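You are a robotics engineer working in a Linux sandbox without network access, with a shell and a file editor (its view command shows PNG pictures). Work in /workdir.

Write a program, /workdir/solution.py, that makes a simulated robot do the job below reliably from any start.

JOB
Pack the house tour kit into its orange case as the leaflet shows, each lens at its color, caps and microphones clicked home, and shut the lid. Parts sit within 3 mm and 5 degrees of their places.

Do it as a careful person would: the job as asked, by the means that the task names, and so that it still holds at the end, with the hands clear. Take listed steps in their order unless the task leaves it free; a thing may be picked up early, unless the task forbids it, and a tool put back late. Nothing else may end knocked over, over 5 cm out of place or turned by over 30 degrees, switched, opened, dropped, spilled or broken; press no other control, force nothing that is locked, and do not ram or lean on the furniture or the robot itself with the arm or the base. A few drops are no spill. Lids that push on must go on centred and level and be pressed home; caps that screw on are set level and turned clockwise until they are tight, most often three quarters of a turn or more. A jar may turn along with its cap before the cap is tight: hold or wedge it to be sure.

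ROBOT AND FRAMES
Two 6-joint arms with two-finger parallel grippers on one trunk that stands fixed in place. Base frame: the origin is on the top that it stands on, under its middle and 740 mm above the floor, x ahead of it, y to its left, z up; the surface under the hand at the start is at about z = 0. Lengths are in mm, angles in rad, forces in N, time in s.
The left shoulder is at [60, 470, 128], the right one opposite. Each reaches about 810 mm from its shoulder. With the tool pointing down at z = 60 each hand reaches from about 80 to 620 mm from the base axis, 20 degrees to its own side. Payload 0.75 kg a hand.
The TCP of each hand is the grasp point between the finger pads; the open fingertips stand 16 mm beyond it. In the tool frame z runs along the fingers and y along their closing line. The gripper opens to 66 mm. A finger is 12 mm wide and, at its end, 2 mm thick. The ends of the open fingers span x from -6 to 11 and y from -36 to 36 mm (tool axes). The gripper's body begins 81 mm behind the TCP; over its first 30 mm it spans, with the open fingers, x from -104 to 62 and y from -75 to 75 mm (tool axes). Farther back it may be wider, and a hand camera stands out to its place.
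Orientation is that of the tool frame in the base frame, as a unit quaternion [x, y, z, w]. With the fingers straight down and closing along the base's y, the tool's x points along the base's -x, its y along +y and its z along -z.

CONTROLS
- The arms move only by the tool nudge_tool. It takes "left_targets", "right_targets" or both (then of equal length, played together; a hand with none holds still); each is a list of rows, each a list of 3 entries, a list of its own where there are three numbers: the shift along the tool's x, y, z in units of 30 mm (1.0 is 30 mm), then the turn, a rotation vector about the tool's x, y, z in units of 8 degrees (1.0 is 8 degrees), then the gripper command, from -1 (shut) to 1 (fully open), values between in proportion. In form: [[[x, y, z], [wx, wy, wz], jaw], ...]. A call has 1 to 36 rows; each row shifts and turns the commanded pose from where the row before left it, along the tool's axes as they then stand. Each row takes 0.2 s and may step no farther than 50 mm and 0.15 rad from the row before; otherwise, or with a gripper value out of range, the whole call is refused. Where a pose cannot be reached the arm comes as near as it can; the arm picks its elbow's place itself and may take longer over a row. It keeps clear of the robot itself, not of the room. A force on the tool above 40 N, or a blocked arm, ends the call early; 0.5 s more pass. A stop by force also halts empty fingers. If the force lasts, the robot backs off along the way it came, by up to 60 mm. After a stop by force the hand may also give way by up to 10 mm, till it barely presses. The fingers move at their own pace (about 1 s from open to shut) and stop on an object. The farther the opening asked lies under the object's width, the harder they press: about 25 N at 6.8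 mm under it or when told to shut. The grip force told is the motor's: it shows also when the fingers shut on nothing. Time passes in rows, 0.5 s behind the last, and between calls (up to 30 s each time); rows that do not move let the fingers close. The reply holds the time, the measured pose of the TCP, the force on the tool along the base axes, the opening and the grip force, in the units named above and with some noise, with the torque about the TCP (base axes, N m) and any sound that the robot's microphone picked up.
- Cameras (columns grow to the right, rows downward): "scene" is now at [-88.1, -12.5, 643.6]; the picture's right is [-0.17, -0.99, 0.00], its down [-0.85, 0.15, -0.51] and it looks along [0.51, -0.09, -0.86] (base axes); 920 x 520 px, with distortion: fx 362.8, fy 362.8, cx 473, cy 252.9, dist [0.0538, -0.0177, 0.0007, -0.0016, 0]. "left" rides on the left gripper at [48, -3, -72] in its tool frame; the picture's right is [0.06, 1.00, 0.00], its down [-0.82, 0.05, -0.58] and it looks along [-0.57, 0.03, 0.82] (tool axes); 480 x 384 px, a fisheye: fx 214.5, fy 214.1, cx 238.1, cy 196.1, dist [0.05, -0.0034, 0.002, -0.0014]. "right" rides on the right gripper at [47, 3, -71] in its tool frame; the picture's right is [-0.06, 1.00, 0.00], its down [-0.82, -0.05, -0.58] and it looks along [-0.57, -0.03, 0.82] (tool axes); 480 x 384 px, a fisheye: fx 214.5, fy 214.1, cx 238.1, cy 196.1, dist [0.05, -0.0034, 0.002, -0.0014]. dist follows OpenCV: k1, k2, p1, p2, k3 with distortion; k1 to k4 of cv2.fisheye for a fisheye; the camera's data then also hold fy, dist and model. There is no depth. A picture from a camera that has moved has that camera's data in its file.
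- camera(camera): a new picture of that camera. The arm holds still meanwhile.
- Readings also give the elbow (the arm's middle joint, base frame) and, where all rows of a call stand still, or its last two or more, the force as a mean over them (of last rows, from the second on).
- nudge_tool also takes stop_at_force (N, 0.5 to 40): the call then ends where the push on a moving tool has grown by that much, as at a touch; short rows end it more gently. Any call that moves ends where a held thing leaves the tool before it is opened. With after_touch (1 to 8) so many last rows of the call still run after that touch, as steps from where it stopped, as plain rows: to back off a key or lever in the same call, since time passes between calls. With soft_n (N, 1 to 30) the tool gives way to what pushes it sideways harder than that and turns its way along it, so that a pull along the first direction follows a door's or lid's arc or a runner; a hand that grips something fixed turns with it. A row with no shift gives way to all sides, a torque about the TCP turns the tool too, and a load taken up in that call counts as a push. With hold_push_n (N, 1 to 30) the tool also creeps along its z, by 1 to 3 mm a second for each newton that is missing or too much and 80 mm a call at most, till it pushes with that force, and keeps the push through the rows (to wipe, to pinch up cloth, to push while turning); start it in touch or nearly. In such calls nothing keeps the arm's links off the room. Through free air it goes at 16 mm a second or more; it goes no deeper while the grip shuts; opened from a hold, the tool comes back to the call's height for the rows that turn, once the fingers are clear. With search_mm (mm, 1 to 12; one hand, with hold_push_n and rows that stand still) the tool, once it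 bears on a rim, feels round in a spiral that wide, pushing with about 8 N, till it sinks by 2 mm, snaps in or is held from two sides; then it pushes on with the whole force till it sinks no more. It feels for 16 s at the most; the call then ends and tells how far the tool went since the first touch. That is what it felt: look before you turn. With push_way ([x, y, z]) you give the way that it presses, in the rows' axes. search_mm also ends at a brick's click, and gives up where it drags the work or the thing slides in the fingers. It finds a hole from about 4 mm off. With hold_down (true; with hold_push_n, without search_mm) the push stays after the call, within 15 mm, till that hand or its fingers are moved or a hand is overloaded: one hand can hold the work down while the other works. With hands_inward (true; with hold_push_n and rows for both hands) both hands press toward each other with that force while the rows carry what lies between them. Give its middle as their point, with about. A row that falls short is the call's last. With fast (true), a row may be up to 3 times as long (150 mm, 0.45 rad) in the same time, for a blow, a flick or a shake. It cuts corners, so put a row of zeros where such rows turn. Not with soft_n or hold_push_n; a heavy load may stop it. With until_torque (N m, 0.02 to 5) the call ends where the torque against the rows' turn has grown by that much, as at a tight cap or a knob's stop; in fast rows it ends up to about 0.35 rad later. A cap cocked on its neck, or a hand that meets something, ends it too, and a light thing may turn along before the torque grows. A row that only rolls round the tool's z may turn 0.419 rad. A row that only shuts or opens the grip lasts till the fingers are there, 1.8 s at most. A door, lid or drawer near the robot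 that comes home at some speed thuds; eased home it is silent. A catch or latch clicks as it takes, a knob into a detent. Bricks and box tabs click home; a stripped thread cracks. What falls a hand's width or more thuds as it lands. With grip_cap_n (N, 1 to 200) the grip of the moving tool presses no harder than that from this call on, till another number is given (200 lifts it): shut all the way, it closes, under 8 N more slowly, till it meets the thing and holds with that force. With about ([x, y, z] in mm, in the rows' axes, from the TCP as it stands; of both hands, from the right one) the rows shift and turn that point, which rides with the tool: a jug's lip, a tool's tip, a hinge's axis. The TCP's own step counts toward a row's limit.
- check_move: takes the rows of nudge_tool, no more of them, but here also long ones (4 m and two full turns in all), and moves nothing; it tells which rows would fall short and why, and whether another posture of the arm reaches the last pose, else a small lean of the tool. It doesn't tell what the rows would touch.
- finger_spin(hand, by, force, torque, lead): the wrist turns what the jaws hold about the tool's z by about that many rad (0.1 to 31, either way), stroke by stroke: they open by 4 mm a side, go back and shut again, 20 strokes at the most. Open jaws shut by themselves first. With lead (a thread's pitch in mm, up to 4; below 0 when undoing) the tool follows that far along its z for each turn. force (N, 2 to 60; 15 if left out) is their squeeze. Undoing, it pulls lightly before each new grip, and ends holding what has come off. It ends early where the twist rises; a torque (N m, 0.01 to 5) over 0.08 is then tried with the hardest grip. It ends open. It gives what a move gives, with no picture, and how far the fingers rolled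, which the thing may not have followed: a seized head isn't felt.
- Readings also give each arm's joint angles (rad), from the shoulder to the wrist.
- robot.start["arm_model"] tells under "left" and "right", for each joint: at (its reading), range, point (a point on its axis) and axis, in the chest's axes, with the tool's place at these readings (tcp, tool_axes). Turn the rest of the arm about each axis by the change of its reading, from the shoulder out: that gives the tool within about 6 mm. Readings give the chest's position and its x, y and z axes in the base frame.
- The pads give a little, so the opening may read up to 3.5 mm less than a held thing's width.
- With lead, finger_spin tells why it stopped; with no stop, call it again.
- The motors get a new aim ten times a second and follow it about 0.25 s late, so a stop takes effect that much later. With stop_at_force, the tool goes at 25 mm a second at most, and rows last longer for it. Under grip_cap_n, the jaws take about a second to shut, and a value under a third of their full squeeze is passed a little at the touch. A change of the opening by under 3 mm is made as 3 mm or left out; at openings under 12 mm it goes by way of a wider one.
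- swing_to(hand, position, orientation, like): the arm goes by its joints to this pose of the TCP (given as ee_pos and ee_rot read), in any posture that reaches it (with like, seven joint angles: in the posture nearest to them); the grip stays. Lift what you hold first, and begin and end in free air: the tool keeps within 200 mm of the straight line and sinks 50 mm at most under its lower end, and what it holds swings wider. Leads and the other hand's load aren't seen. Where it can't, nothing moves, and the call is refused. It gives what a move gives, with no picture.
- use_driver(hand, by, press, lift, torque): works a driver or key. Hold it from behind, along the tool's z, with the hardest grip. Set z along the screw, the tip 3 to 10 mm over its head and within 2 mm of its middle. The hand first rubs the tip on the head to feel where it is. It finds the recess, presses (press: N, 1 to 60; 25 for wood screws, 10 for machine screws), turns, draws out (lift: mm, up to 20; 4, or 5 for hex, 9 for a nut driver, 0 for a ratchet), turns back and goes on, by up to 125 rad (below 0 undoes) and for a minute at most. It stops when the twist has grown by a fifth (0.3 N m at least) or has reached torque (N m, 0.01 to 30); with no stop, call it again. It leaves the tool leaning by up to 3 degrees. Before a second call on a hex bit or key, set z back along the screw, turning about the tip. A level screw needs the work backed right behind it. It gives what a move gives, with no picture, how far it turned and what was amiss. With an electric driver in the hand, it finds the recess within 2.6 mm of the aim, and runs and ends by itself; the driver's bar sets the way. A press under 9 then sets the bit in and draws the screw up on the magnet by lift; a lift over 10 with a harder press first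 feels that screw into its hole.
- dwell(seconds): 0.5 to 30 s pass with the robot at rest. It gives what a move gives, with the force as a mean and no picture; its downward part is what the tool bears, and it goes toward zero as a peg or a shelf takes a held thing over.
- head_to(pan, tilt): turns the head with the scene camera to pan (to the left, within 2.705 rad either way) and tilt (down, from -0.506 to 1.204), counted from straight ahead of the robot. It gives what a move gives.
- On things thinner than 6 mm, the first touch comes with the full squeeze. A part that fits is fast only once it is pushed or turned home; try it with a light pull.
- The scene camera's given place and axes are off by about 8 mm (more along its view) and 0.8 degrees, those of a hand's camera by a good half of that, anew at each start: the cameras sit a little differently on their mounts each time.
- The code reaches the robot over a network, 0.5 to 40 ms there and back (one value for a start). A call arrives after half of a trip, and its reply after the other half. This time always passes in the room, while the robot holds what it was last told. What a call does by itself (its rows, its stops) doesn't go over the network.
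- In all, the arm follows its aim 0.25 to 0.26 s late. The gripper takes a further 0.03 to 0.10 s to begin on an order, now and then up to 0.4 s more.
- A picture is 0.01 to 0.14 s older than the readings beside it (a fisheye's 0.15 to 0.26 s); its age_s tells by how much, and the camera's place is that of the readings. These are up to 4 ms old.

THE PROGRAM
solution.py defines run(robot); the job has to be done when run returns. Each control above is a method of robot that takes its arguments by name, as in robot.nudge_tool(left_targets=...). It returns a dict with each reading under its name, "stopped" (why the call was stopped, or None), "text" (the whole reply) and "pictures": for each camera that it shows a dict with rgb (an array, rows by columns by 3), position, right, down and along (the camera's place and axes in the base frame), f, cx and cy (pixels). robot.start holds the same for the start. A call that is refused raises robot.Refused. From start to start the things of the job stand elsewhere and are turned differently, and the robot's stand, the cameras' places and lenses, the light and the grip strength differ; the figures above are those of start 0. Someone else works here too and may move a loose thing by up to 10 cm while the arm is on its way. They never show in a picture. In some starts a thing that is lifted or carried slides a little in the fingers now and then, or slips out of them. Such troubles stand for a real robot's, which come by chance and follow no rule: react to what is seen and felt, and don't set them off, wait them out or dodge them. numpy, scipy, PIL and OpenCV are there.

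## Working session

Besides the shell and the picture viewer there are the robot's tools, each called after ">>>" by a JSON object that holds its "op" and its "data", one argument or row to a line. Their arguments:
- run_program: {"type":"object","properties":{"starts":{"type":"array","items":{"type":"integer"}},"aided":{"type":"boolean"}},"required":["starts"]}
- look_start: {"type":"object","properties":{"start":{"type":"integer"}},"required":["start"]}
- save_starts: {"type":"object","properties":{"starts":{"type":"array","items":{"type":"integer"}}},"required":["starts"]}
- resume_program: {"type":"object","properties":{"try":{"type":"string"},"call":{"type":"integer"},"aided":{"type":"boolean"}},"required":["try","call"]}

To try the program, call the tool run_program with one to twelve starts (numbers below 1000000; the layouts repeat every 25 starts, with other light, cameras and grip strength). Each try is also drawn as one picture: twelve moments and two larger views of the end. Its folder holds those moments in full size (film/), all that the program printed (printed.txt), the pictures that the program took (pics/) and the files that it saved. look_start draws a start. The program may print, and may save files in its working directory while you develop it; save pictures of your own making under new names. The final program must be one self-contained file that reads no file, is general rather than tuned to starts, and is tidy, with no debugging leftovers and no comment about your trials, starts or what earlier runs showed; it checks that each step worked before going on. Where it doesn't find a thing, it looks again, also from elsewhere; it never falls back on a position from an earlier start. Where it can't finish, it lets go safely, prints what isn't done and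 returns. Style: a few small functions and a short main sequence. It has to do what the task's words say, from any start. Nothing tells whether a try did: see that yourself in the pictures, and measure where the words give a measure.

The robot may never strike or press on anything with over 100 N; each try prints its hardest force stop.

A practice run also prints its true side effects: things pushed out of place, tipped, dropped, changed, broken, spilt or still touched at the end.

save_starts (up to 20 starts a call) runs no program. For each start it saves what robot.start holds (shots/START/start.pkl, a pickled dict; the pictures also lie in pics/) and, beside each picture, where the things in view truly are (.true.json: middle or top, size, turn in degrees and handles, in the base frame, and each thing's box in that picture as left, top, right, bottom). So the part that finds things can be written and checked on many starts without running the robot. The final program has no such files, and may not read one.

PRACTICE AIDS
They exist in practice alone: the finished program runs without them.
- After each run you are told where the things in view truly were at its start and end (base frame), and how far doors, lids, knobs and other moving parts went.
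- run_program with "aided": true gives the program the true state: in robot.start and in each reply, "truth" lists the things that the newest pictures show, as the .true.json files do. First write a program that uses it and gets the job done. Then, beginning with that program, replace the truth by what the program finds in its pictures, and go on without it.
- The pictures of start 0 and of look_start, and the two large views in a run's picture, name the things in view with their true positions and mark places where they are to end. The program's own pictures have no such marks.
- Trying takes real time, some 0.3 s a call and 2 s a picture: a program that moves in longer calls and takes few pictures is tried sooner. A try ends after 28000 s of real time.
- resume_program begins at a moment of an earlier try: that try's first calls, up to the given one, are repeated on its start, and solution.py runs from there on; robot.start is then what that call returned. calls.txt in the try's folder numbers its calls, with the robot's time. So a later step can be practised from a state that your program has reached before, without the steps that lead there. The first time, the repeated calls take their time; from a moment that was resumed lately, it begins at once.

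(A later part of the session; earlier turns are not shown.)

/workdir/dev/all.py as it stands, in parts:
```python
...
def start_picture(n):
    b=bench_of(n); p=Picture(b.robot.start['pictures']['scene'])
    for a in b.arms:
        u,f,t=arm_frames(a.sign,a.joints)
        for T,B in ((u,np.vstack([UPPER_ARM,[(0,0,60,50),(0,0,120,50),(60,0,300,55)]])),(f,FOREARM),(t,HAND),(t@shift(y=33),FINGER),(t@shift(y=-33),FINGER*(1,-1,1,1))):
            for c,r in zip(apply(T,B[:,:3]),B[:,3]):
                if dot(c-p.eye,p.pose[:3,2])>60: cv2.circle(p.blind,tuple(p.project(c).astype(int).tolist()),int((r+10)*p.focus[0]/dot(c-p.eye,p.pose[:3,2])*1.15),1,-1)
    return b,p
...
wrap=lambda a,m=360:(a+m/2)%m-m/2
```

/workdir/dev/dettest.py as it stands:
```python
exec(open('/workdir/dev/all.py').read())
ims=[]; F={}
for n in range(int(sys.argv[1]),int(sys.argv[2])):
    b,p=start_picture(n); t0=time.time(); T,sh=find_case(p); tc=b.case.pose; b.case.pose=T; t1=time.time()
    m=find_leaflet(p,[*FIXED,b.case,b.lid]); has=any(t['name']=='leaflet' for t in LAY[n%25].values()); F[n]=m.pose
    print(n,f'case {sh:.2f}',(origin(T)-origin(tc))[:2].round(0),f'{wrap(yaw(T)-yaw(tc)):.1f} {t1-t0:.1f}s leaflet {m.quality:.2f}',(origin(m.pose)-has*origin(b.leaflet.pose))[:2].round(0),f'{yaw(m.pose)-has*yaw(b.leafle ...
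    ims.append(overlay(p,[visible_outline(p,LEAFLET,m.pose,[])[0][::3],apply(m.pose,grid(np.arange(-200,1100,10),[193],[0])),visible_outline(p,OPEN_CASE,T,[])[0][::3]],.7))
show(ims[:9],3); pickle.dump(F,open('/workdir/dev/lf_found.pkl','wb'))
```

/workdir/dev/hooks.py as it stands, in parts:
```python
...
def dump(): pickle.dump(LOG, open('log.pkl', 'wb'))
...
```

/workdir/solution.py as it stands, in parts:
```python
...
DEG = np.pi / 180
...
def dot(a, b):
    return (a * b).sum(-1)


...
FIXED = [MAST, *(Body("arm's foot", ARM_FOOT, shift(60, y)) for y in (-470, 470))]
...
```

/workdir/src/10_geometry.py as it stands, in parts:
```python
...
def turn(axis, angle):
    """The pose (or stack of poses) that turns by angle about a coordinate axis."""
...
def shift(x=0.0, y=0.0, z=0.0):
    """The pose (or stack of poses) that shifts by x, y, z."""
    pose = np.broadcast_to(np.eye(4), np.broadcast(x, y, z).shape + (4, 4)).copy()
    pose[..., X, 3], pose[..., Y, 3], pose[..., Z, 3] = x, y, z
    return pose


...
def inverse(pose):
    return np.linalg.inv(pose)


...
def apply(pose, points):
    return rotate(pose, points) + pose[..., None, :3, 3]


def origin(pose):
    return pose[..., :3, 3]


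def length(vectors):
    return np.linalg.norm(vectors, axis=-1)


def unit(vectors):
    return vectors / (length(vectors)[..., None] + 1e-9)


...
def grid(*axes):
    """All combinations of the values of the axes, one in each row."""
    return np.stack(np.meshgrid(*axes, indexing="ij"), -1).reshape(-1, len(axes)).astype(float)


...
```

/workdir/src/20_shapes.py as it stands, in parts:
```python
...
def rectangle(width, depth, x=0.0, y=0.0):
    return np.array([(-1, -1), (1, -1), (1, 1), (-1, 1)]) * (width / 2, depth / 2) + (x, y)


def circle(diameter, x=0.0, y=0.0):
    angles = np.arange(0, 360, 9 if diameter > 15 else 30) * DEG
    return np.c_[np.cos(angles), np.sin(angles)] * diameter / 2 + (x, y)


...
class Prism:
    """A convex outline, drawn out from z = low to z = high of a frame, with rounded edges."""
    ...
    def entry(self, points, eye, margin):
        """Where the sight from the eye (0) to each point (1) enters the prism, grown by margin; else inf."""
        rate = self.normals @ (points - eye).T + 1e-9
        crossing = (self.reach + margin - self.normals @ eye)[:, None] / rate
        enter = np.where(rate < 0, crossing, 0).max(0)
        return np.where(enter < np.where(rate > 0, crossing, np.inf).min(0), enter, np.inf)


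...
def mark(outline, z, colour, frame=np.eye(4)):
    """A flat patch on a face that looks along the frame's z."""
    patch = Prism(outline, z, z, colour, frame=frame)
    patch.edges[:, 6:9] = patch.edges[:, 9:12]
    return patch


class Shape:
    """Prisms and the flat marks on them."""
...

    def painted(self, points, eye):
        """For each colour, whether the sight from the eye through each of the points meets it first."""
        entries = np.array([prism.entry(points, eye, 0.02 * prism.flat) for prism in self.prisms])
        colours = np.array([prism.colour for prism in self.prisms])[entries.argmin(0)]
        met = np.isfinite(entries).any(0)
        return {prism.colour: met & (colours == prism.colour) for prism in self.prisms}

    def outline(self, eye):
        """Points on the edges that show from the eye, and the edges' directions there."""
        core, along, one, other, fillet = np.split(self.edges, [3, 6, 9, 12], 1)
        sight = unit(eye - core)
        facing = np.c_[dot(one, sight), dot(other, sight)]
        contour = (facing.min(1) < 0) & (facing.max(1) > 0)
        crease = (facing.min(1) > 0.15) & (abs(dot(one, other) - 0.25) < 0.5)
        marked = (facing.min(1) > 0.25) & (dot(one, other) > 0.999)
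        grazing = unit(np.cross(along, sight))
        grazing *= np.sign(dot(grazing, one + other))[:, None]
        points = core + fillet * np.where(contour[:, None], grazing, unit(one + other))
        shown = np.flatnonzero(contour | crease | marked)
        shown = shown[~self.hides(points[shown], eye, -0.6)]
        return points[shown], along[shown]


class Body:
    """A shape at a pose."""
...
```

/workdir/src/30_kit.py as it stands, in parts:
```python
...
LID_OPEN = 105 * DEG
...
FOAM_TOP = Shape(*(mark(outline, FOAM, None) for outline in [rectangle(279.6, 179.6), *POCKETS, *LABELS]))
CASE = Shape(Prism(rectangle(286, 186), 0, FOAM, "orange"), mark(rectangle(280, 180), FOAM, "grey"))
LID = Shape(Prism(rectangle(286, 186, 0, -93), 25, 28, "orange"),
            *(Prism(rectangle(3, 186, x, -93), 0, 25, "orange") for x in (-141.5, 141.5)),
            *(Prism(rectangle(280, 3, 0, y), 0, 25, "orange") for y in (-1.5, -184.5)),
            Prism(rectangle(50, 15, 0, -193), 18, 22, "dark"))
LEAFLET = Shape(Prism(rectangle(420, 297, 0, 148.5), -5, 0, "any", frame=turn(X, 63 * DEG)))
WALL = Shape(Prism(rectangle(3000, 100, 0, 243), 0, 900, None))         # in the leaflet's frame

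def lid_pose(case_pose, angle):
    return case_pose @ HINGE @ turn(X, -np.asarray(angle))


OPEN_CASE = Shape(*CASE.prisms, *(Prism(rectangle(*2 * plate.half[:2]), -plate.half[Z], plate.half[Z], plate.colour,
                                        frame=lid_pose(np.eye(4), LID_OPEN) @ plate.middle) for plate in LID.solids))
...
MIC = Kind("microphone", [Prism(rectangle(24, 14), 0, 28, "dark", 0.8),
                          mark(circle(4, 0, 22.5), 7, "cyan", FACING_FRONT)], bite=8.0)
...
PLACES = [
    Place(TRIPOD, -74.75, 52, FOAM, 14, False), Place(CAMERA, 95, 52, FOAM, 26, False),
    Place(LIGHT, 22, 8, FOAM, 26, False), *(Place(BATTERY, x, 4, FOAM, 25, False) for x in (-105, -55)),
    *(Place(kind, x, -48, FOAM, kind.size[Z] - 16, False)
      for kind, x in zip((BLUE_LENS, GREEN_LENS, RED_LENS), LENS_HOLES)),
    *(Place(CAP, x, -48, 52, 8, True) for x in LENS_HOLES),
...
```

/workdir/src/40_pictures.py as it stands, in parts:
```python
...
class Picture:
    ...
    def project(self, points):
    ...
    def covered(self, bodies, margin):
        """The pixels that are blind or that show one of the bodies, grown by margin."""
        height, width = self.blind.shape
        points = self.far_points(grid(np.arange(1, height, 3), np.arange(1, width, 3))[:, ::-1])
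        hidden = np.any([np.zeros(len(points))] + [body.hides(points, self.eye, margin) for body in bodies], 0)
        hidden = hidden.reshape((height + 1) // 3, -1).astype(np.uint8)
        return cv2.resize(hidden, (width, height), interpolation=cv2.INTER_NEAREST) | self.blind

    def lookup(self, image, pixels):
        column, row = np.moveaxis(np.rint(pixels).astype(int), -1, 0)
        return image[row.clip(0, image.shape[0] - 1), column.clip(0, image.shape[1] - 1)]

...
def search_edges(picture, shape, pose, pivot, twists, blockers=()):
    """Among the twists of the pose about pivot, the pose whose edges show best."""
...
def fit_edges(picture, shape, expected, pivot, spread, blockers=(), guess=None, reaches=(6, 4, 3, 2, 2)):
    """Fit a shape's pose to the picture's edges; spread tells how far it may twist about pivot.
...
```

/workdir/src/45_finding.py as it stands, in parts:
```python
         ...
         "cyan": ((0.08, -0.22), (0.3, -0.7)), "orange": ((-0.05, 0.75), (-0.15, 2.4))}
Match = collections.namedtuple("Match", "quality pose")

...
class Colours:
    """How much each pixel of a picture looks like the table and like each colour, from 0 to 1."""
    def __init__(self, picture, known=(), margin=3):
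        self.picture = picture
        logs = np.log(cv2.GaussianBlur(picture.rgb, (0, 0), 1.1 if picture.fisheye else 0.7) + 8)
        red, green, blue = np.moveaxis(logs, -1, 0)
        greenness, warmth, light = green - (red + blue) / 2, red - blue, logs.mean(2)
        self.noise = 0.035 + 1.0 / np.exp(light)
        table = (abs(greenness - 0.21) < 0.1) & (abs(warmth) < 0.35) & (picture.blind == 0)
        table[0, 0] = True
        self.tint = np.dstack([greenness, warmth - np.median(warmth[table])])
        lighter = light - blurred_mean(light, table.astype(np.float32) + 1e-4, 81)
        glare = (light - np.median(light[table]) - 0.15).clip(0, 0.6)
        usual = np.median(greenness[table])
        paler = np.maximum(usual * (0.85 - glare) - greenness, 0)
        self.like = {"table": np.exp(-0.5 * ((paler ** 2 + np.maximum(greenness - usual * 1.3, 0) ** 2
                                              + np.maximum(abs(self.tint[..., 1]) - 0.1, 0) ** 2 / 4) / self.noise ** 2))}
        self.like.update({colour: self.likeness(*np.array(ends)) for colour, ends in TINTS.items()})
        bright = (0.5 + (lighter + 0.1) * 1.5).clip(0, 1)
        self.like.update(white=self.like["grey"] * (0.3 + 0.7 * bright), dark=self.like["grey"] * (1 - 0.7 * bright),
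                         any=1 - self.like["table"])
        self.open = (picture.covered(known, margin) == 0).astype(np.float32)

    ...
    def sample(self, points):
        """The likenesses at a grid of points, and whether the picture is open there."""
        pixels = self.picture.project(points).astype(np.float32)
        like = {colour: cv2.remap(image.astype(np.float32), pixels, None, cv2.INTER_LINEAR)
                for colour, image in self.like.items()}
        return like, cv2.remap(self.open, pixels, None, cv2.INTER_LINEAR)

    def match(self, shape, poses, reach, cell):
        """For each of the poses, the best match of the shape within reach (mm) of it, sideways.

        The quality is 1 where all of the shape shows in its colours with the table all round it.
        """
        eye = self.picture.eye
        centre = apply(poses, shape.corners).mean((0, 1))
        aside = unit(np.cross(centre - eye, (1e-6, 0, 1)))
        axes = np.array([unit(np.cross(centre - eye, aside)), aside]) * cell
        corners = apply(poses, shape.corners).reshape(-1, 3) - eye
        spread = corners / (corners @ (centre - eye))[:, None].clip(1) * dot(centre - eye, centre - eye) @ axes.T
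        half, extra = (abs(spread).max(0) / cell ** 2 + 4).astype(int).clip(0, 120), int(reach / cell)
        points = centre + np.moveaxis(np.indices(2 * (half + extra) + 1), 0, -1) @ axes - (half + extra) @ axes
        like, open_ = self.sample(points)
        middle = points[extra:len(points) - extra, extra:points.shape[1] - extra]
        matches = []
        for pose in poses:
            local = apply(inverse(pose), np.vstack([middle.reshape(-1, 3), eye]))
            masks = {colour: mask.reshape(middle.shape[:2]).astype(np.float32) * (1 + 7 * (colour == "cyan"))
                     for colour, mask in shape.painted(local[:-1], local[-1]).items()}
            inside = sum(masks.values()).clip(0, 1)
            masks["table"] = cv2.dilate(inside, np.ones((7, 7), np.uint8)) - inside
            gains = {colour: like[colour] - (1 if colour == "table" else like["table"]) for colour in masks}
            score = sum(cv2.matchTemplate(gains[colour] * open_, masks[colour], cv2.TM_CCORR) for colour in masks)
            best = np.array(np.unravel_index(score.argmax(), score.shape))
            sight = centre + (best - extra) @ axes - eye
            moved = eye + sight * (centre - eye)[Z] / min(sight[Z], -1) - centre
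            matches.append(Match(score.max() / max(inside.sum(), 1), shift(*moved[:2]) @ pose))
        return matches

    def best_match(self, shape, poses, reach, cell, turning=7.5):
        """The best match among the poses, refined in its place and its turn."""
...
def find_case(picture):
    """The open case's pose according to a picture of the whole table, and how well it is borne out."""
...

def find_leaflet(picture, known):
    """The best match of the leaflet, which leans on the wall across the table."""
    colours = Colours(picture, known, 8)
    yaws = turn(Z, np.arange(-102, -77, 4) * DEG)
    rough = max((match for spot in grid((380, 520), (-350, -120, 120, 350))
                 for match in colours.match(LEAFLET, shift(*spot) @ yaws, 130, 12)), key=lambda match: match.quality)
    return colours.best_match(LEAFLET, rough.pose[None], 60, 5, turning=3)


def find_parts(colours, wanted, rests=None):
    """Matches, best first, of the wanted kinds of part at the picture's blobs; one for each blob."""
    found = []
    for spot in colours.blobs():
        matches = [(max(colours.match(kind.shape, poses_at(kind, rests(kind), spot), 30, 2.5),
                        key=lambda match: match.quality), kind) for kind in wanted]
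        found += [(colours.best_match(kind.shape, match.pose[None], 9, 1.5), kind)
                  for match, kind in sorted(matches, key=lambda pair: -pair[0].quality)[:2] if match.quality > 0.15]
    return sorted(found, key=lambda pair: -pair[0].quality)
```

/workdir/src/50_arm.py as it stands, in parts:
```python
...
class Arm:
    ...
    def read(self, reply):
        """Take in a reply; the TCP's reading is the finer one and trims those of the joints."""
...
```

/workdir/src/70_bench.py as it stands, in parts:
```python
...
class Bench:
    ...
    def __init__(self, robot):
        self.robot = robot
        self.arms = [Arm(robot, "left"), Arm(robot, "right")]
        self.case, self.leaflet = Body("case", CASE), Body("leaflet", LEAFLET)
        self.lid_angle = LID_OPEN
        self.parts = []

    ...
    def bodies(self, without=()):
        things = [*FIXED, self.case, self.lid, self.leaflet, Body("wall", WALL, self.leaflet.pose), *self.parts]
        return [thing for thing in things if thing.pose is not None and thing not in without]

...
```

```bash
cd /workdir && python3 - <<'E'
s=open('src/30_kit.py').read()
i=s.index('LEAFLET = '); j=s.index('WALL =')
s=s[:i]+'''LEANING = turn(X, 63 * DEG)
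LEAFLET = Shape(Prism(rectangle(420, 297, 0, 148.5), -5, 0, "white", frame=LEANING))
LEAFLET_FOOT = Shape(Prism(rectangle(420, 100, 0, 50), -1, 0, "white", frame=LEANING),
                     *(mark(rectangle(76, 46, x, 48), 0, "orange", LEANING) for x in (-136, 0, 136)),
                     mark(rectangle(420, 40, 0, -20), 0, "table"))
'''+s[j:]
open('src/30_kit.py','w').write(s)
s=open('src/45_finding.py').read()
s=s.replace('''* (1 + 7 * (colour == "cyan"))
                     for colour, mask in shape.painted(local[:-1], local[-1]).items()}
            inside = sum(masks.values()).clip(0, 1)
            masks["table"] = cv2.dilate(inside, np.ones((7, 7), np.uint8)) - inside
''','''* EMPHASIS.get(colour, 1)
                     for colour, mask in shape.painted(local[:-1], local[-1]).items()}
            inside = sum(masks.values()).clip(0, 1)
            masks.setdefault("table", cv2.dilate(inside, np.ones((7, 7), np.uint8)) - inside)
''').replace('Match = coll','EMPHASIS = {"cyan": 8, "orange": 3, "table": 2}\nMatch = coll').replace(''',
                         any=1 - self.like["table"])''',')')
i=s.index('def find_leaflet'); j=s.index('def find_parts')
s=s[:i]+'''def find_leaflet(picture, known):
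    """The pose of the leaflet, which leans on the wall across the table, and how well it is borne out."""
    colours = Colours(picture, known, 8)
    yaws = turn(Z, np.arange(-102, -77, 4) * DEG)
    rough = max((match for spot in grid((350, 450, 550), np.arange(-400, 401, 100))
                 for match in colours.match(LEAFLET_FOOT, shift(*spot) @ yaws, 64, 8)), key=lambda match: match.quality)
    pose = colours.best_match(LEAFLET_FOOT, rough.pose[None], 30, 3, turning=3).pose
    return fit_edges(picture, LEAFLET, pose, pose, (10, 10, 0, 0, 0, 0.03), known, reaches=(4, 3, 2))


'''+s[j:]
open('src/45_finding.py','w').write(s)
s=open('dev/dettest.py').read().replace("m=find_leaflet(p,[*FIXED,b.case,b.lid])","m=Match(*find_leaflet(p,[*FIXED,b.case,b.lid])[::-1])")
open('dev/dettest.py','w').write(s)
E
python3 dev/dettest.py 0 25 | cut -d' ' -f1,2,3,7-
```

```text
0 case 0.64 0.9s leaflet 0.70 [400. 318.] -88.6 0.9s
1 case 0.88 0.3 0.9s leaflet 0.70 [-11.  -0.] 0.4 0.9s
2 case 0.80 -0.3 0.8s leaflet 0.61 [10.  4.] -0.4 0.9s
3 case 0.84 0.8s leaflet 0.46 [514. 389.] -91.5 0.8s
4 case 0.54 -10.] -0.5 0.8s leaflet 0.48 [12. 16.] -0.3 0.8s
5 case 0.79 0.8s leaflet 0.80 [23. -9.] -0.7 0.8s
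6 case 0.60 0.1 0.9s leaflet 0.57 [509. 386.] -81.2 0.9s
7 case 0.75 -0.8 0.9s leaflet 0.42 [13. 33.] -0.5 0.9s
8 case 0.75 0.8s leaflet 0.62 [-4. 12.] -0.2 0.8s
9 case 0.67 0.8s leaflet 0.80 [20. 18.] 0.2 0.8s
10 case 0.91 0.6 0.8s leaflet 0.64 [ 4. 11.] 0.6 0.8s
11 case 0.65 -0.1 0.8s leaflet 0.71 [-5. 14.] -0.1 0.8s
12 case 0.60 0.9s leaflet 0.64 [483. 290.] -89.3 0.8s
13 case 0.84 0.9 0.8s leaflet 0.48 [388. 343.] -91.3 0.8s
14 case 0.88 0.1 0.8s leaflet 0.56 [-11.  15.] -0.3 0.8s
15 case 0.91 -19.] -1.0 0.8s leaflet 0.78 [ 11. -10.] -0.6 0.8s
16 case 0.81 0.2 0.8s leaflet 0.66 [473. 341.] -90.4 0.8s
17 case 0.87 0.8s leaflet 0.60 [-9. 27.] -0.3 0.8s
18 case 0.86 0.8s leaflet 0.72 [ 3. 24.] -0.2 0.9s
19 case 0.88 0.9s leaflet 0.70 [-2. -7.] 0.4 0.8s
20 case 0.91 -0.8 0.8s leaflet 0.56 [ 8. 27.] -1.5 0.8s
21 case 0.81 -1.2 0.9s leaflet 0.53 [12. 18.] -0.5 0.9s
22 case 0.56 0.8s leaflet 0.42 [480. 329.] -90.6 0.8s
23 case 0.63 0.6 0.8s leaflet 0.86 [518. 310.] -88.7 0.8s
24 case 0.56 0.3 0.8s leaflet 0.76 [486. 358.] -94.5 0.8s
```

View /workdir/v/a.png

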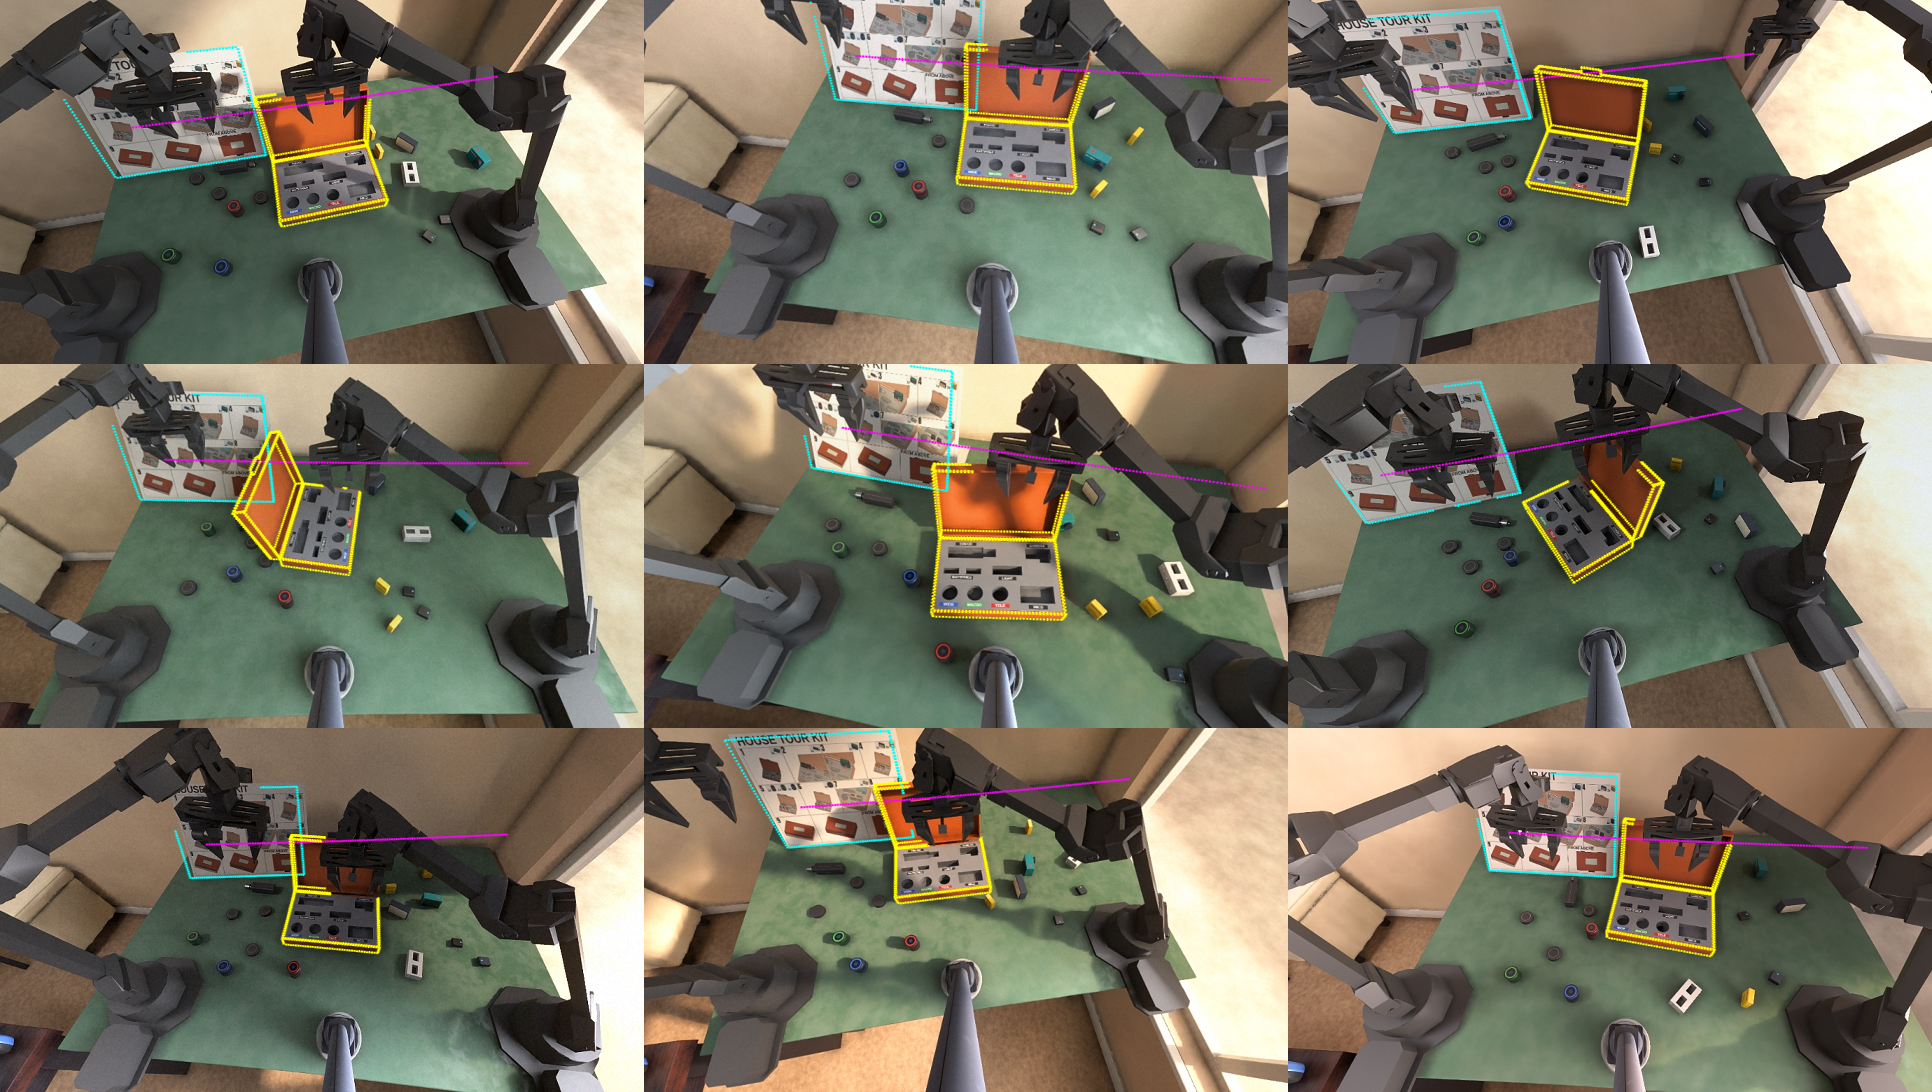

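```bash
cd /workdir && python3 - <<'E'
s=open('src/30_kit.py').read()
s=s.replace('''WALL = Shape(Prism(rectangle(3000, 100, 0, 243), 0, 900, None))         # in the leaflet's frame''','WALL = Shape(Prism(rectangle(2000, 100, 0, 50), 0, 900, None))')
open('src/30_kit.py','w').write(s)
s=open('src/70_bench.py').read()
s=s.replace('Body("wall", WALL, self.leaflet.pose)','self.wall').replace('''self.case, self.leaflet = Body("case", CASE), Body("leaflet", LEAFLET)''','''self.case, self.leaflet, self.wall = Body("case", CASE), Body("leaflet", LEAFLET), Body("wall", WALL)''')
open('src/70_bench.py','w').write(s)
s=open('src/45_finding.py').read()
s=s.replace("which leans on the wall across","which stands across")
s=s.replace('''def find_parts''','''def find_wall(picture, known):
    """The pose of the wall along the table's far edge."""
    colours = Colours(picture, known, 15)
    distance, yaw = grid(np.arange(400, 900, 4), np.arange(-105, -74) * DEG).T
    poses = shift(distance) @ turn(Z, yaw)
    (before, open_), (behind, _) = (colours.sample(apply(poses, grid(np.arange(-500, 501, 20), [y], [0])))
                                    for y in (-8, 8))
    return poses[((before["table"] - behind["table"]) * open_).sum(1).argmax()]


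def find_parts''')
open('src/45_finding.py','w').write(s)
E
cat > dev/parttest.py <<'E'
exec(open('/workdir/dev/all.py').read())
import collections
ALL=list(dict.fromkeys(p.kind for p in PLACES)); F={}; Q=[]
for n in range(int(sys.argv[1]),int(sys.argv[2])):
    b,p=start_picture(n); tc=b.case.pose; true=b.parts; b.parts=[]; b.case.pose,_=find_case(p); b.leaflet.pose=b.wall.pose=None
    b.leaflet.pose,_=find_leaflet(p,b.bodies()); b.wall.pose=find_wall(p,b.bodies()); fix=tc@inverse(b.case.pose); F[n]=(fix@b.leaflet.pose,fix@b.wall.pose)
    t0=time.time(); c=Colours(p,b.bodies(),5); found=find_parts(c,ALL,lambda k:k.rests[[int(k is MIC)]]); need=collections.Counter(pl.kind for pl in PLACES); got=[]; o=''; mid=lambda k,T:apply(T,k.middle[None])[0]
    for m,k in found:
        if need[k] and m.quality>.2 and all(length((mid(k,m.pose)-mid(k2,m2.pose))[:2])>28 for m2,k2 in got): got.append((m,k)); need[k]-=1
    hit=set(); errs=[]
    for m,k in got:
        T=fix@m.pose; t=min(true,key=lambda t:length(mid(t.kind,t.pose)-mid(k,T))); d=length(mid(t.kind,t.pose)-mid(k,T))
        if t.kind is k and d<25:
            hit.add(t); errs.append(d); Q.append((k.name,m.quality)); R_=(T@inverse(t.pose)); dy=wrap(yaw(R_),360/len(k.spins))
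            if abs(dy)>10: o+=f' [{k.name} yaw {dy:.0f} q{m.quality:.2f}]'
        else: o+=f' [FALSE {k.name} q{m.quality:.2f} at {origin(T)[:2].round()} near {t.name} {d:.0f}]'
    for t in true:
        if t not in hit:
            vis=np.mean(p.lookup(c.open,p.project(apply(inverse(fix)@t.pose,t.shape.edges[:,:3]))))
            if vis>.35: o+=f' [MISS {t.name} vis {vis:.2f}]'
    print(n,f'{time.time()-t0:.0f}s wall {F[n][1][0,3]:.0f} {yaw(F[n][1]):.0f} n={len(hit)} err {np.mean(errs):.0f}/{max(errs):.0f}',o)
for k in ALL: print(k.name,np.percentile([q for nm,q in Q if nm==k.name],[5,25,50,75]))
if sys.argv[1:3]==['0','25']: pickle.dump(F,open('/workdir/dev/leaflets.pkl','wb'))
E
sed -i "s/    if n%25 in LF and not any.*/    if n%25 in LF: b.wall.pose=LF[n%25][1]\n    if n%25 in LF and not any(t['name']=='leaflet' for t in LAY[n%25].values()): b.leaflet.pose=LF[n%25][0]/" dev/all.py
python3 dev/parttest.py 0 25
```

```text
0 7s wall 395 -80 n=7 err 7/11  [FALSE microphone q0.48 at [290. 223.] near cap 7] [battery yaw 28 q0.42] [battery yaw -47 q0.38] [FALSE microphone q0.36 at [ 139. -410.] near microphone 88] [FALSE light q0.25 at [ 122. -395.] near microphone 55] [MISS green lens vis 1.00] [MISS light vis 1.00] [MISS cap vis 1.00] [MISS microphone vis 1.00] [MISS microphone vis 0.88]
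1 6s wall 425 -90 n=7 err 2/4  [FALSE microphone q0.46 at [358. 169.] near cap 2] [MISS green lens vis 1.00] [MISS cap vis 1.00] [MISS microphone vis 1.00]
2 10s wall 729 -90 n=13 err 4/6  [MISS green lens vis 1.00]
3 5s wall 398 -103 n=5 err 2/3  [FALSE microphone q0.49 at [268. 168.] near cap 6] [FALSE microphone q0.29 at [347. 233.] near cap 4] [MISS green lens vis 1.00] [MISS cap vis 0.63] [MISS cap vis 0.50] [MISS microphone vis 1.00] [MISS microphone vis 1.00]
4 5s wall 398 -86 n=8 err 6/10  [microphone yaw -30 q0.25] [microphone yaw -165 q0.25] [MISS green lens vis 1.00] [MISS camera vis 0.49]
5 5s wall 398 -94 n=7 err 1/2  [FALSE microphone q0.54 at [365. 331.] near cap 2] [FALSE tripod q0.28 at [121. 408.] near green lens 117] [MISS green lens vis 1.00] [MISS cap vis 1.00] [MISS microphone vis 1.00]
6 6s wall 394 -96 n=6 err 6/8  [MISS green lens vis 1.00] [MISS microphone vis 1.00] [MISS microphone vis 1.00]
7 5s wall 499 -90 n=9 err 5/10  [battery yaw 11 q0.61] [FALSE microphone q0.61 at [247. 381.] near cap 10] [MISS green lens vis 1.00] [MISS cap vis 1.00] [MISS microphone vis 1.00]
8 6s wall 502 -87 n=11 err 4/6  [MISS green lens vis 1.00]
9 6s wall 419 -95 n=9 err 3/6  [FALSE light q0.30 at [ -55. -668.] near microphone 358] [MISS green lens vis 1.00]
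10 6s wall 409 -87 n=7 err 2/3  [battery yaw 10 q0.70] [battery yaw -11 q0.59] [FALSE light q0.53 at [-81. 363.] near blue lens 235] [FALSE tripod q0.49 at [-85. 334.] near blue lens 218] [FALSE microphone q0.44 at [326. 254.] near cap 3] [FALSE charger q0.28 at [ 342. -306.] near light 13] [MISS green lens vis 1.00] [MISS light vis 1.00] [MISS cap vis 1.00] [MISS microphone vis 0.85]
11 7s wall 716 -89 n=7 err 5/7  [FALSE microphone q0.65 at [238. 336.] near cap 4] [FALSE microphone q0.58 at [202. 198.] near cap 3] [FALSE cap q0.31 at [415. 374.] near tripod 30] [MISS green lens vis 1.00] [MISS cap vis 1.00] [MISS cap vis 1.00] [MISS microphone vis 1.00] [MISS microphone vis 1.00]
12 6s wall 443 -77 n=7 err 5/7  [FALSE microphone q0.35 at [ 155. -445.] near microphone 39] [FALSE light q0.29 at [ 122. -408.] near microphone 69] [MISS green lens vis 1.00] [MISS light vis 1.00] [MISS microphone vis 1.00] [MISS microphone vis 1.00]
13 8s wall 673 -95 n=11 err 2/4  [FALSE charger q0.51 at [ -38. -667.] near charger 305] [FALSE light q0.38 at [-195. -578.] near microphone 362] [MISS green lens vis 1.00]
14 7s wall 424 -78 n=4 err 3/4  [FALSE microphone q0.54 at [340. 257.] near cap 2] [FALSE light q0.42 at [234. 422.] near tripod 8] [microphone yaw -10 q0.34] [MISS green lens vis 1.00] [MISS battery vis 1.00] [MISS tripod vis 1.00] [MISS cap vis 1.00] [MISS microphone vis 0.69]
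15 9s wall 722 -89 n=7 err 3/6  [battery yaw -19 q0.58] [FALSE light q0.57 at [413. 345.] near tripod 10] [FALSE microphone q0.55 at [338. 461.] near cap 4] [FALSE microphone q0.34 at [ 87. 373.] near green lens 114] [FALSE tripod q0.32 at [121. 408.] near green lens 91] [MISS green lens vis 1.00] [MISS light vis 1.00] [MISS tripod vis 1.00] [MISS cap vis 1.00] [MISS microphone vis 1.00] [MISS microphone vis 1.00]
16 8s wall 455 -91 n=10 err 3/9  [battery yaw 20 q0.40] [MISS green lens vis 1.00] [MISS charger vis 1.00] [MISS microphone vis 1.00] [MISS microphone vis 1.00]
17 5s wall 476 -76 n=6 err 2/4  [FALSE microphone q0.45 at [324. 171.] near cap 2] [FALSE microphone q0.42 at [319. 220.] near cap 2] [MISS green lens vis 1.00] [MISS cap vis 1.00] [MISS cap vis 1.00] [MISS microphone vis 1.00] [MISS microphone vis 1.00]
18 8s wall 729 -90 n=13 err 2/6  [camera yaw -177 q0.71] [battery yaw 11 q0.66] [battery yaw -11 q0.58] [MISS green lens vis 1.00]
19 8s wall 670 -90 n=7 err 4/6  [battery yaw -14 q0.57] [FALSE microphone q0.33 at [271. 394.] near cap 4] [MISS blue lens vis 0.51] [MISS tripod vis 0.76] [MISS cap vis 0.60] [MISS microphone vis 1.00]
20 7s wall 459 -93 n=4 err 4/6  [FALSE microphone q0.52 at [362. 292.] near cap 3] [FALSE microphone q0.51 at [404. 248.] near cap 2] [FALSE light q0.41 at [112.  71.] near tripod 8] [FALSE cap q0.27 at [-94. 589.] near green lens 353] [MISS green lens vis 1.00] [MISS charger vis 1.00] [MISS light vis 1.00] [MISS tripod vis 1.00] [MISS cap vis 1.00] [MISS cap vis 1.00] [MISS microphone vis 1.00] [MISS microphone vis 1.00]
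21 9s wall 687 -90 n=10 err 4/7  [camera yaw 179 q0.73] [battery yaw -11 q0.56] [FALSE microphone q0.40 at [286. 472.] near cap 8] [MISS green lens vis 1.00] [MISS light vis 1.00] [MISS cap vis 1.00] [MISS microphone vis 1.00]
22 6s wall 493 -93 n=7 err 6/7  [microphone yaw 12 q0.46] [FALSE microphone q0.32 at [ 135. -421.] near microphone 91] [FALSE light q0.27 at [ 116. -404.] near microphone 57] [MISS green lens vis 1.00] [MISS tripod vis 0.87] [MISS microphone vis 1.00]
23 5s wall 440 -98 n=3 err 7/9  [FALSE microphone q0.51 at [211. 180.] near cap 6] [FALSE microphone q0.47 at [271. 368.] near cap 9] [FALSE light q0.44 at [383. 422.] near tripod 17] [MISS green lens vis 1.00] [MISS tripod vis 1.00] [MISS cap vis 1.00] [MISS cap vis 1.00] [MISS microphone vis 1.00] [MISS microphone vis 1.00]
24 4s wall 503 -76 n=3 err 6/6  [camera yaw -178 q0.71] [FALSE microphone q0.58 at [297. 275.] near cap 7] [MISS green lens vis 1.00] [MISS charger vis 0.39] [MISS light vis 1.00] [MISS cap vis 1.00] [MISS microphone vis 1.00] [MISS microphone vis 1.00]
tripod [0.32 0.46 0.47 0.56]
camera [0.45 0.63 0.71 0.73]
light [0.26 0.31 0.43 0.47]
battery [0.39 0.52 0.61 0.65]
blue lens [0.29 0.35 0.38 0.45]Traceback (most recent call last):
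  File "/workdir/dev/parttest.py", line 22, in <module>
    for k in ALL: print(k.name,np.percentile([q for nm,q in Q if nm==k.name],[5,25,50,75]))
                               ~~~~~~~~~~~~~^^^^^^^^^^^^^^^^^^^^^^^^^^^^^^^^^^^^^^^^^^^^^^
    return _quantile_unchecked(
        a, q, axis, out, overwrite_input, method, keepdims, weights)
    return _ureduce(a,
                    func=_quantile_ureduce_func,
    ...<5 lines>...
                    overwrite_input=overwrite_input,
                    method=method)
    r = func(a, **kwargs)
    result = _quantile(arr,
                       quantiles=q,
    ...<2 lines>...
                       out=out,
                       weights=wgt)
    slices_having_nans = np.isnan(arr[-1, ...])
                                  ~~~^^^^^^^^^
IndexError: index -1 is out of bounds for axis 0 with size 0
```

```bash
cd /workdir && cat > src/45_finding.py <<'E'
# ---------------------------------------------------------------- finding things by colour and shape

# Greenness, warmth and lightness of each colour: logarithms of ratios, the last two against the table.
TINTS = {"dark": (0, -0.03, -0.6), "grey": (0, 0, -0.1), "white": (0.01, 0.09, 0.4), "yellow": (0.46, 1.37, 0),
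         "teal": (0.32, -0.62, -0.25), "blue": (-0.05, -0.75, -0.2), "green": (0.58, -0.07, -0.2),
         "red": (-0.35, 0.85, -0.2), "cyan": (0.2, -0.6, 1.0), "orange": (-0.08, 1.3, 0)}
Match = collections.namedtuple("Match", "quality pose")


def weighed(tints):
    """Tints scaled so that equal differences tell about equally much."""
    scaled = np.asarray(tints, np.float32) * np.float32((1, 0.5, 0.13))
    return scaled / np.sqrt(np.maximum(length(scaled[..., :2]) / 0.22, 1))[..., None]


def correlate(image, template):
    return cv2.matchTemplate(image.astype(np.float32), template.astype(np.float32), cv2.TM_CCORR)


class Colours:
    """How each pixel of a picture differs from the green table round it; known bodies are left out."""

    def __init__(self, picture, known=(), margin=3):
        self.picture = picture
        logs = np.log(picture.smooth + 8)
        red, green, blue = np.moveaxis(logs, -1, 0)
        tints = np.dstack([green - (red + blue) / 2, red - blue, logs.mean(2)])
        soft = cv2.GaussianBlur(tints, (0, 0), 1.5)
        table = (abs(soft[..., 0] - 0.2) < 0.1) & (abs(soft[..., 1]) < 0.35) & (picture.blind == 0)
        share = (table + np.float32(1e-4))[..., None]
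        usual = (tints * share ** 2).sum((0, 1)) / (share ** 2).sum()
        local = cv2.blur(np.where(table[..., None], tints, usual) * share, (61, 61)) / cv2.blur(share, (61, 61))[..., None]
        self.table = weighed((usual[0], 0, 0))
        self.excess = weighed(tints - np.dstack([0 * red, 0 * red + usual[1], local[..., 2]]))
        self.excess -= weighed(local * (1, 1, 0) - usual * (0, 1, 0))
        self.open = (picture.covered(known, margin) == 0).astype(np.float32)

    def sample(self, points):
        """The excess over the table at a grid of points, and whether the picture is open there."""
        pixels = self.picture.project(points).astype(np.float32)
        return cv2.remap(self.excess, pixels, None, cv2.INTER_LINEAR), cv2.remap(self.open, pixels, None, cv2.INTER_LINEAR)

    def bare(self, points):
        """How much a grid of points looks like the bare table, and how much like something else."""
        excess, open_ = self.sample(points)
        other = (length(excess) / 0.09 - 0.6).clip(0, 1)
        return (1 - other) * open_, other * open_

    def match(self, shape, poses, reach, cell):
        """For each of the poses, the best match of the shape within reach (mm) of it, sideways.

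        The quality is 1 where all of the shape shows in its colours with the table all round it.
        """
        eye = self.picture.eye
        corners = apply(poses, shape.corners).reshape(-1, 3) - eye
        sight = corners.mean(0)
        aside = unit(np.cross(sight, (1e-6, 0, 1)))
        axes = np.array([unit(np.cross(sight, aside)), aside]) * cell
        spread = abs(corners / (corners @ unit(sight)).clip(1)[:, None] @ axes.T).max(0) * length(sight) / cell ** 2
        rim, extra = 1 + int(np.cbrt(shape.high[Z] * (shape.high - shape.low)[:2].prod()) / 5 / cell), int(reach / cell)
        half = (spread + rim + 1).astype(int).clip(0, 120) + extra
        points = eye + sight + (np.moveaxis(np.indices(2 * half + 1), 0, -1) - half) @ axes
        excess, open_ = self.sample(points)
        excess *= open_[..., None]
        middle = points[extra:len(points) - extra, extra:points.shape[1] - extra]
        blur = np.hypot(1.1 * length(sight) / self.picture.focus[0] / cell, 0.4)
        palette = np.array([*(weighed(TINTS[prism.colour]) - self.table for prism in shape.prisms), (0, 0, 0)])
        matches = []
        for pose in poses:
            local = apply(inverse(pose), np.vstack([middle.reshape(-1, 3), eye]))
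            met = shape.first_met(local[:-1], local[-1]).reshape(middle.shape[:2])
            template = cv2.GaussianBlur(palette[met], (0, 0), blur)
            window = cv2.dilate(np.uint8(met >= 0), cv2.getStructuringElement(cv2.MORPH_ELLIPSE, (2 * rim + 1,) * 2))
            quality = 2 * correlate(excess, template) / (
                correlate(dot(excess, excess), window) + correlate(0.25 + 0.75 * open_, dot(template, template)) + 1e-6)
            best = np.array(np.unravel_index(quality.argmax(), quality.shape))
            toward = sight + (best - extra) @ axes
            matches.append(Match(quality.max(), shift(*(toward * sight[Z] / min(toward[Z], -1) - sight)[:2]) @ pose))
        return sorted(matches, key=lambda match: -match.quality)

    def refine(self, shape, pose, reach, cell, turning=7.5):
        """The best match near a pose, within reach (mm) and turning (degrees) of it."""
        for step, near in ((turning / 1.5, reach), (turning / 4, 3 * cell)):
            pivot = shift(*apply(pose, shape.corners).mean(0))
            poses = pivot @ turn(Z, np.array([-1, 0, 1] if turning else [0]) * step * DEG) @ inverse(pivot) @ pose
            quality, pose = self.match(shape, poses, near, cell)[0]
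        return Match(quality, pose)

    def blobs(self):
        """Spots on the table where something shows that is not known."""
        xs, ys = np.arange(-160, 760, 4), np.arange(-660, 661, 4)
        points = grid(xs, ys, [12]).reshape(len(xs), len(ys), 3)
        table, other = self.bare(points)
        something = cv2.GaussianBlur(other, (0, 0), 2.0)
        something *= cv2.blur(table, (41, 41)) > cv2.blur(other, (41, 41))
        something *= length(points - self.picture.eye) < 2.2 * self.picture.eye[Z]
        spots = []
        while something.max() > 0.4 and len(spots) < 50:
            row, column = np.unravel_index(something.argmax(), something.shape)
            spots.append(points[row, column])
            cv2.circle(something, (int(column), int(row)), 9, 0, -1)
        return spots


def best_of(matches):
    return max(matches, key=lambda match: match.quality)


def poses_at(kind, rests, spot):
    """The poses, 15 degrees apart, that a part can have at a spot when it lies in one of the rests."""
    yaws = [np.arange(0, 360 / (len(kind.spins) if abs(rest[Z, Z]) > 0.9 else 1), 15) * DEG for rest in rests]
    return np.vstack([shift(*spot[:2]) @ turn(Z, turns) @ rest for rest, turns in zip(rests, yaws)])


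def find_case(picture):
    """The open case's pose according to a picture of the whole table, and how well it is borne out."""
    colours = Colours(picture, FIXED)
    pose = best_of(colours.match(OPEN_CASE, shift(*spot) @ turn(Z, np.arange(0, 360, 15) * DEG), 120, 12)[0]
                   for spot in grid((200, 400), (-220, 0, 220))).pose
    pose = colours.refine(OPEN_CASE, pose, 40, 4, turning=15).pose
    steps = np.arange(-12, 13, 2)
    pose = search_edges(picture, FOAM_TOP, pose, pose, grid(steps, steps, [0], [0], [0], np.arange(-5, 6) * DEG))
    return fit_edges(picture, FOAM_TOP, pose, pose, (10, 10, 0, 0, 0, 0.05),
                     [Body("lid", LID, lid_pose(pose, LID_OPEN))], reaches=(3, 2, 2))


def find_leaflet(picture, known):
    """The pose of the leaflet, which stands across the table, and how well it is borne out."""
    colours = Colours(picture, known, 8)
    pose = best_of(colours.match(LEAFLET_FOOT, shift(*spot) @ turn(Z, np.arange(-102, -77, 4) * DEG), 64, 6)[0]
                   for spot in grid((350, 450, 550), np.arange(-400, 401, 100))).pose
    pose = colours.refine(LEAFLET_FOOT, pose, 30, 3, turning=3).pose
    return fit_edges(picture, LEAFLET, pose, pose, (10, 10, 0, 0, 0, 0.03), known, reaches=(4, 3, 2))


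def find_wall(picture, known):
    """The pose of the wall along the table's far edge."""
    colours = Colours(picture, known, 15)
    distance, yaw = grid(np.arange(400, 900, 4), np.arange(-105, -74) * DEG).T
    poses = shift(distance) @ turn(Z, yaw)
    before, behind = (colours.bare(apply(poses, grid(np.arange(-600, 601, 15), [y], [0]))) for y in (-6, 6))
    return poses[(before[0] * behind[1]).sum(1).argmax()]


def find_parts(colours, wanted, rests=None):
    """Matches, best first, of the wanted kinds of part at the picture's blobs; one for each blob."""
    found = []
    for spot in colours.blobs():
        matches = [(colours.match(kind.shape, poses_at(kind, rests(kind), spot), 30, 2.5)[0], kind) for kind in wanted]
        found += [(colours.refine(kind.shape, match.pose, 9, 1.5), kind)
                  for match, kind in sorted(matches, key=lambda pair: -pair[0].quality)[:2] if match.quality > 0.5]
    return sorted(found, key=lambda pair: -pair[0].quality)
E
python3 - <<'E'
s=open('/workdir/src/20_shapes.py').read()
i=s.index('    def painted'); j=s.index('    def outline')
s=s[:i]+'''    def first_met(self, points, eye):
        """Which prism the sight from the eye through each of the points meets first; -1 for none."""
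        entries = np.array([prism.entry(points, eye, 0.02 * prism.flat) for prism in self.prisms])
        return np.where(np.isfinite(entries).any(0), entries.argmin(0), -1)

'''+s[j:]
open('/workdir/src/20_shapes.py','w').write(s)
s=open('/workdir/src/30_kit.py').read()
s=s.replace(''' for x in (-136, 0, 136)),
                     mark(rectangle(420, 40, 0, -20), 0, "table"))''',' for x in (-136, 0, 136)))')
open('/workdir/src/30_kit.py','w').write(s)
s=open('/workdir/dev/parttest.py').read().replace("m.quality>.2","m.quality>.6").replace("[5,25,50,75]))","[0,5,25,50,75]) if any(nm==k.name for nm,q in Q) else 0)").replace("abs(dy)>10","abs(dy)>20").replace("vis>.35","vis>.7")
s=s.replace("tc=b.case.pose;","tc=b.case.pose; tl=b.leaflet.pose;").replace("wall {F","case {length(origin(tc)-origin(b.case.pose)):.0f} lf {length(origin(tl)-origin(F[n][0])):.0f} wall {F")
open('/workdir/dev/parttest.py','w').write(s)
E
python3 dev/parttest.py 0 25
```

```text
0 11s case 7 lf 17 wall 395 -80 n=9 err 6/8  [battery yaw -24 q0.88] [FALSE microphone q0.87 at [ 141. -406.] near microphone 87] [FALSE microphone q0.83 at [-54. 418.] near green lens 187] [FALSE tripod q0.75 at [ 111. -373.] near microphone 30] [FALSE cap q0.71 at [  58. -285.] near microphone 8] [MISS green lens vis 1.00] [MISS microphone vis 1.00] [MISS microphone vis 0.89]
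1 10s case 16 lf 12 wall 441 -86 n=9 err 2/3  [FALSE microphone q0.83 at [ 28. 367.] near green lens 142] [FALSE charger q0.73 at [  5. -32.] near cap 211] [FALSE tripod q0.71 at [ 67. 379.] near green lens 115] [MISS green lens vis 1.00] [MISS microphone vis 1.00]
2 13s case 10 lf 17 wall 729 -90 n=13 err 4/6  [MISS green lens vis 1.00]
3 8s case 7 lf 129 wall 394 -102 n=7 err 2/2  [FALSE microphone q0.91 at [268. 168.] near cap 6] [FALSE cap q0.71 at [ 129. -230.] near microphone 3] [FALSE charger q0.66 at [340. 607.] near green lens 264] [MISS green lens vis 1.00] [MISS microphone vis 1.00]
4 9s case 10 lf 28 wall 689 -90 n=9 err 5/7  [FALSE microphone q0.87 at [398. 421.] near tripod 46] [FALSE charger q0.73 at [434. 665.] near cap 251] [FALSE cap q0.73 at [  73. -349.] near microphone 10] [FALSE light q0.60 at [  4. -39.] near red lens 146] [MISS green lens vis 1.00] [MISS microphone vis 0.77]
5 13s case 16 lf 6 wall 722 -94 n=12 err 2/3  [FALSE battery q0.62 at [194. 593.] near cap 301] [MISS green lens vis 1.00]
6 10s case 15 lf 108 wall 415 -91 n=9 err 8/14  [FALSE tripod q0.77 at [ 149. -469.] near microphone 110] [FALSE battery q0.67 at [-85. -80.] near charger 304] [FALSE battery q0.65 at [214. 714.] near green lens 271] [MISS green lens vis 1.00]
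7 10s case 15 lf 29 wall 395 -88 n=10 err 5/10  [FALSE charger q0.69 at [322. 620.] near cap 241] [FALSE battery q0.66 at [ -84. -391.] near microphone 235] [MISS green lens vis 1.00]
8 7s case 6 lf 14 wall 406 -76 n=10 err 4/5  [FALSE tripod q0.66 at [-87. 350.] near green lens 238] [FALSE battery q0.62 at [-82. 160.] near blue lens 186] [MISS green lens vis 1.00]
9 9s case 13 lf 13 wall 699 -91 n=9 err 3/5  [FALSE microphone q0.78 at [ 147. -426.] near microphone 95] [FALSE light q0.67 at [ -76. -666.] near microphone 376] [FALSE battery q0.64 at [-138. -301.] near battery 334] [MISS green lens vis 1.00]
10 9s case 6 lf 12 wall 413 -87 n=10 err 2/4  [FALSE tripod q0.76 at [-82. 368.] near blue lens 240] [FALSE charger q0.69 at [330. 596.] near cap 216] [MISS green lens vis 1.00]
11 12s case 9 lf 9 wall 764 -95 n=8 err 6/13  [FALSE microphone q0.94 at [308. 437.] near cap 7] [FALSE microphone q0.90 at [411. 337.] near tripod 28] [tripod yaw -176 q0.84] [FALSE cap q0.76 at [ 152. -175.] near microphone 11] [FALSE battery q0.66 at [229. 636.] near cap 194] [MISS green lens vis 1.00] [MISS cap vis 1.00] [MISS microphone vis 1.00] [MISS microphone vis 1.00]
12 10s case 20 lf 81 wall 435 -78 n=9 err 6/8  [FALSE microphone q0.89 at [ 154. -449.] near microphone 37] [FALSE battery q0.72 at [-137.   82.] near blue lens 162] [MISS green lens vis 1.00] [MISS microphone vis 1.00]
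numpy/_core/fromnumeric.py:3860: RuntimeWarning: Mean of empty slice.
  return _methods._mean(a, axis=axis, dtype=dtype,
numpy/_core/_methods.py:144: RuntimeWarning: invalid value encountered in scalar divide
  ret = ret.dtype.type(ret / rcount)
Traceback (most recent call last):
  File "/workdir/dev/parttest.py", line 21, in <module>
    print(n,f'{time.time()-t0:.0f}s case {length(origin(tc)-origin(b.case.pose)):.0f} lf {length(origin(tl)-origin(F[n][0])):.0f} wall {F[n][1][0,3]:.0f} {yaw(F[n][1]):.0f} n={len(hit)} err {np.mean(errs):.0f}/{max(errs):.0f}',o)
                                                                                                                                                                                                                   ~~~^^^^^^
ValueError: max() iterable argument is empty
```

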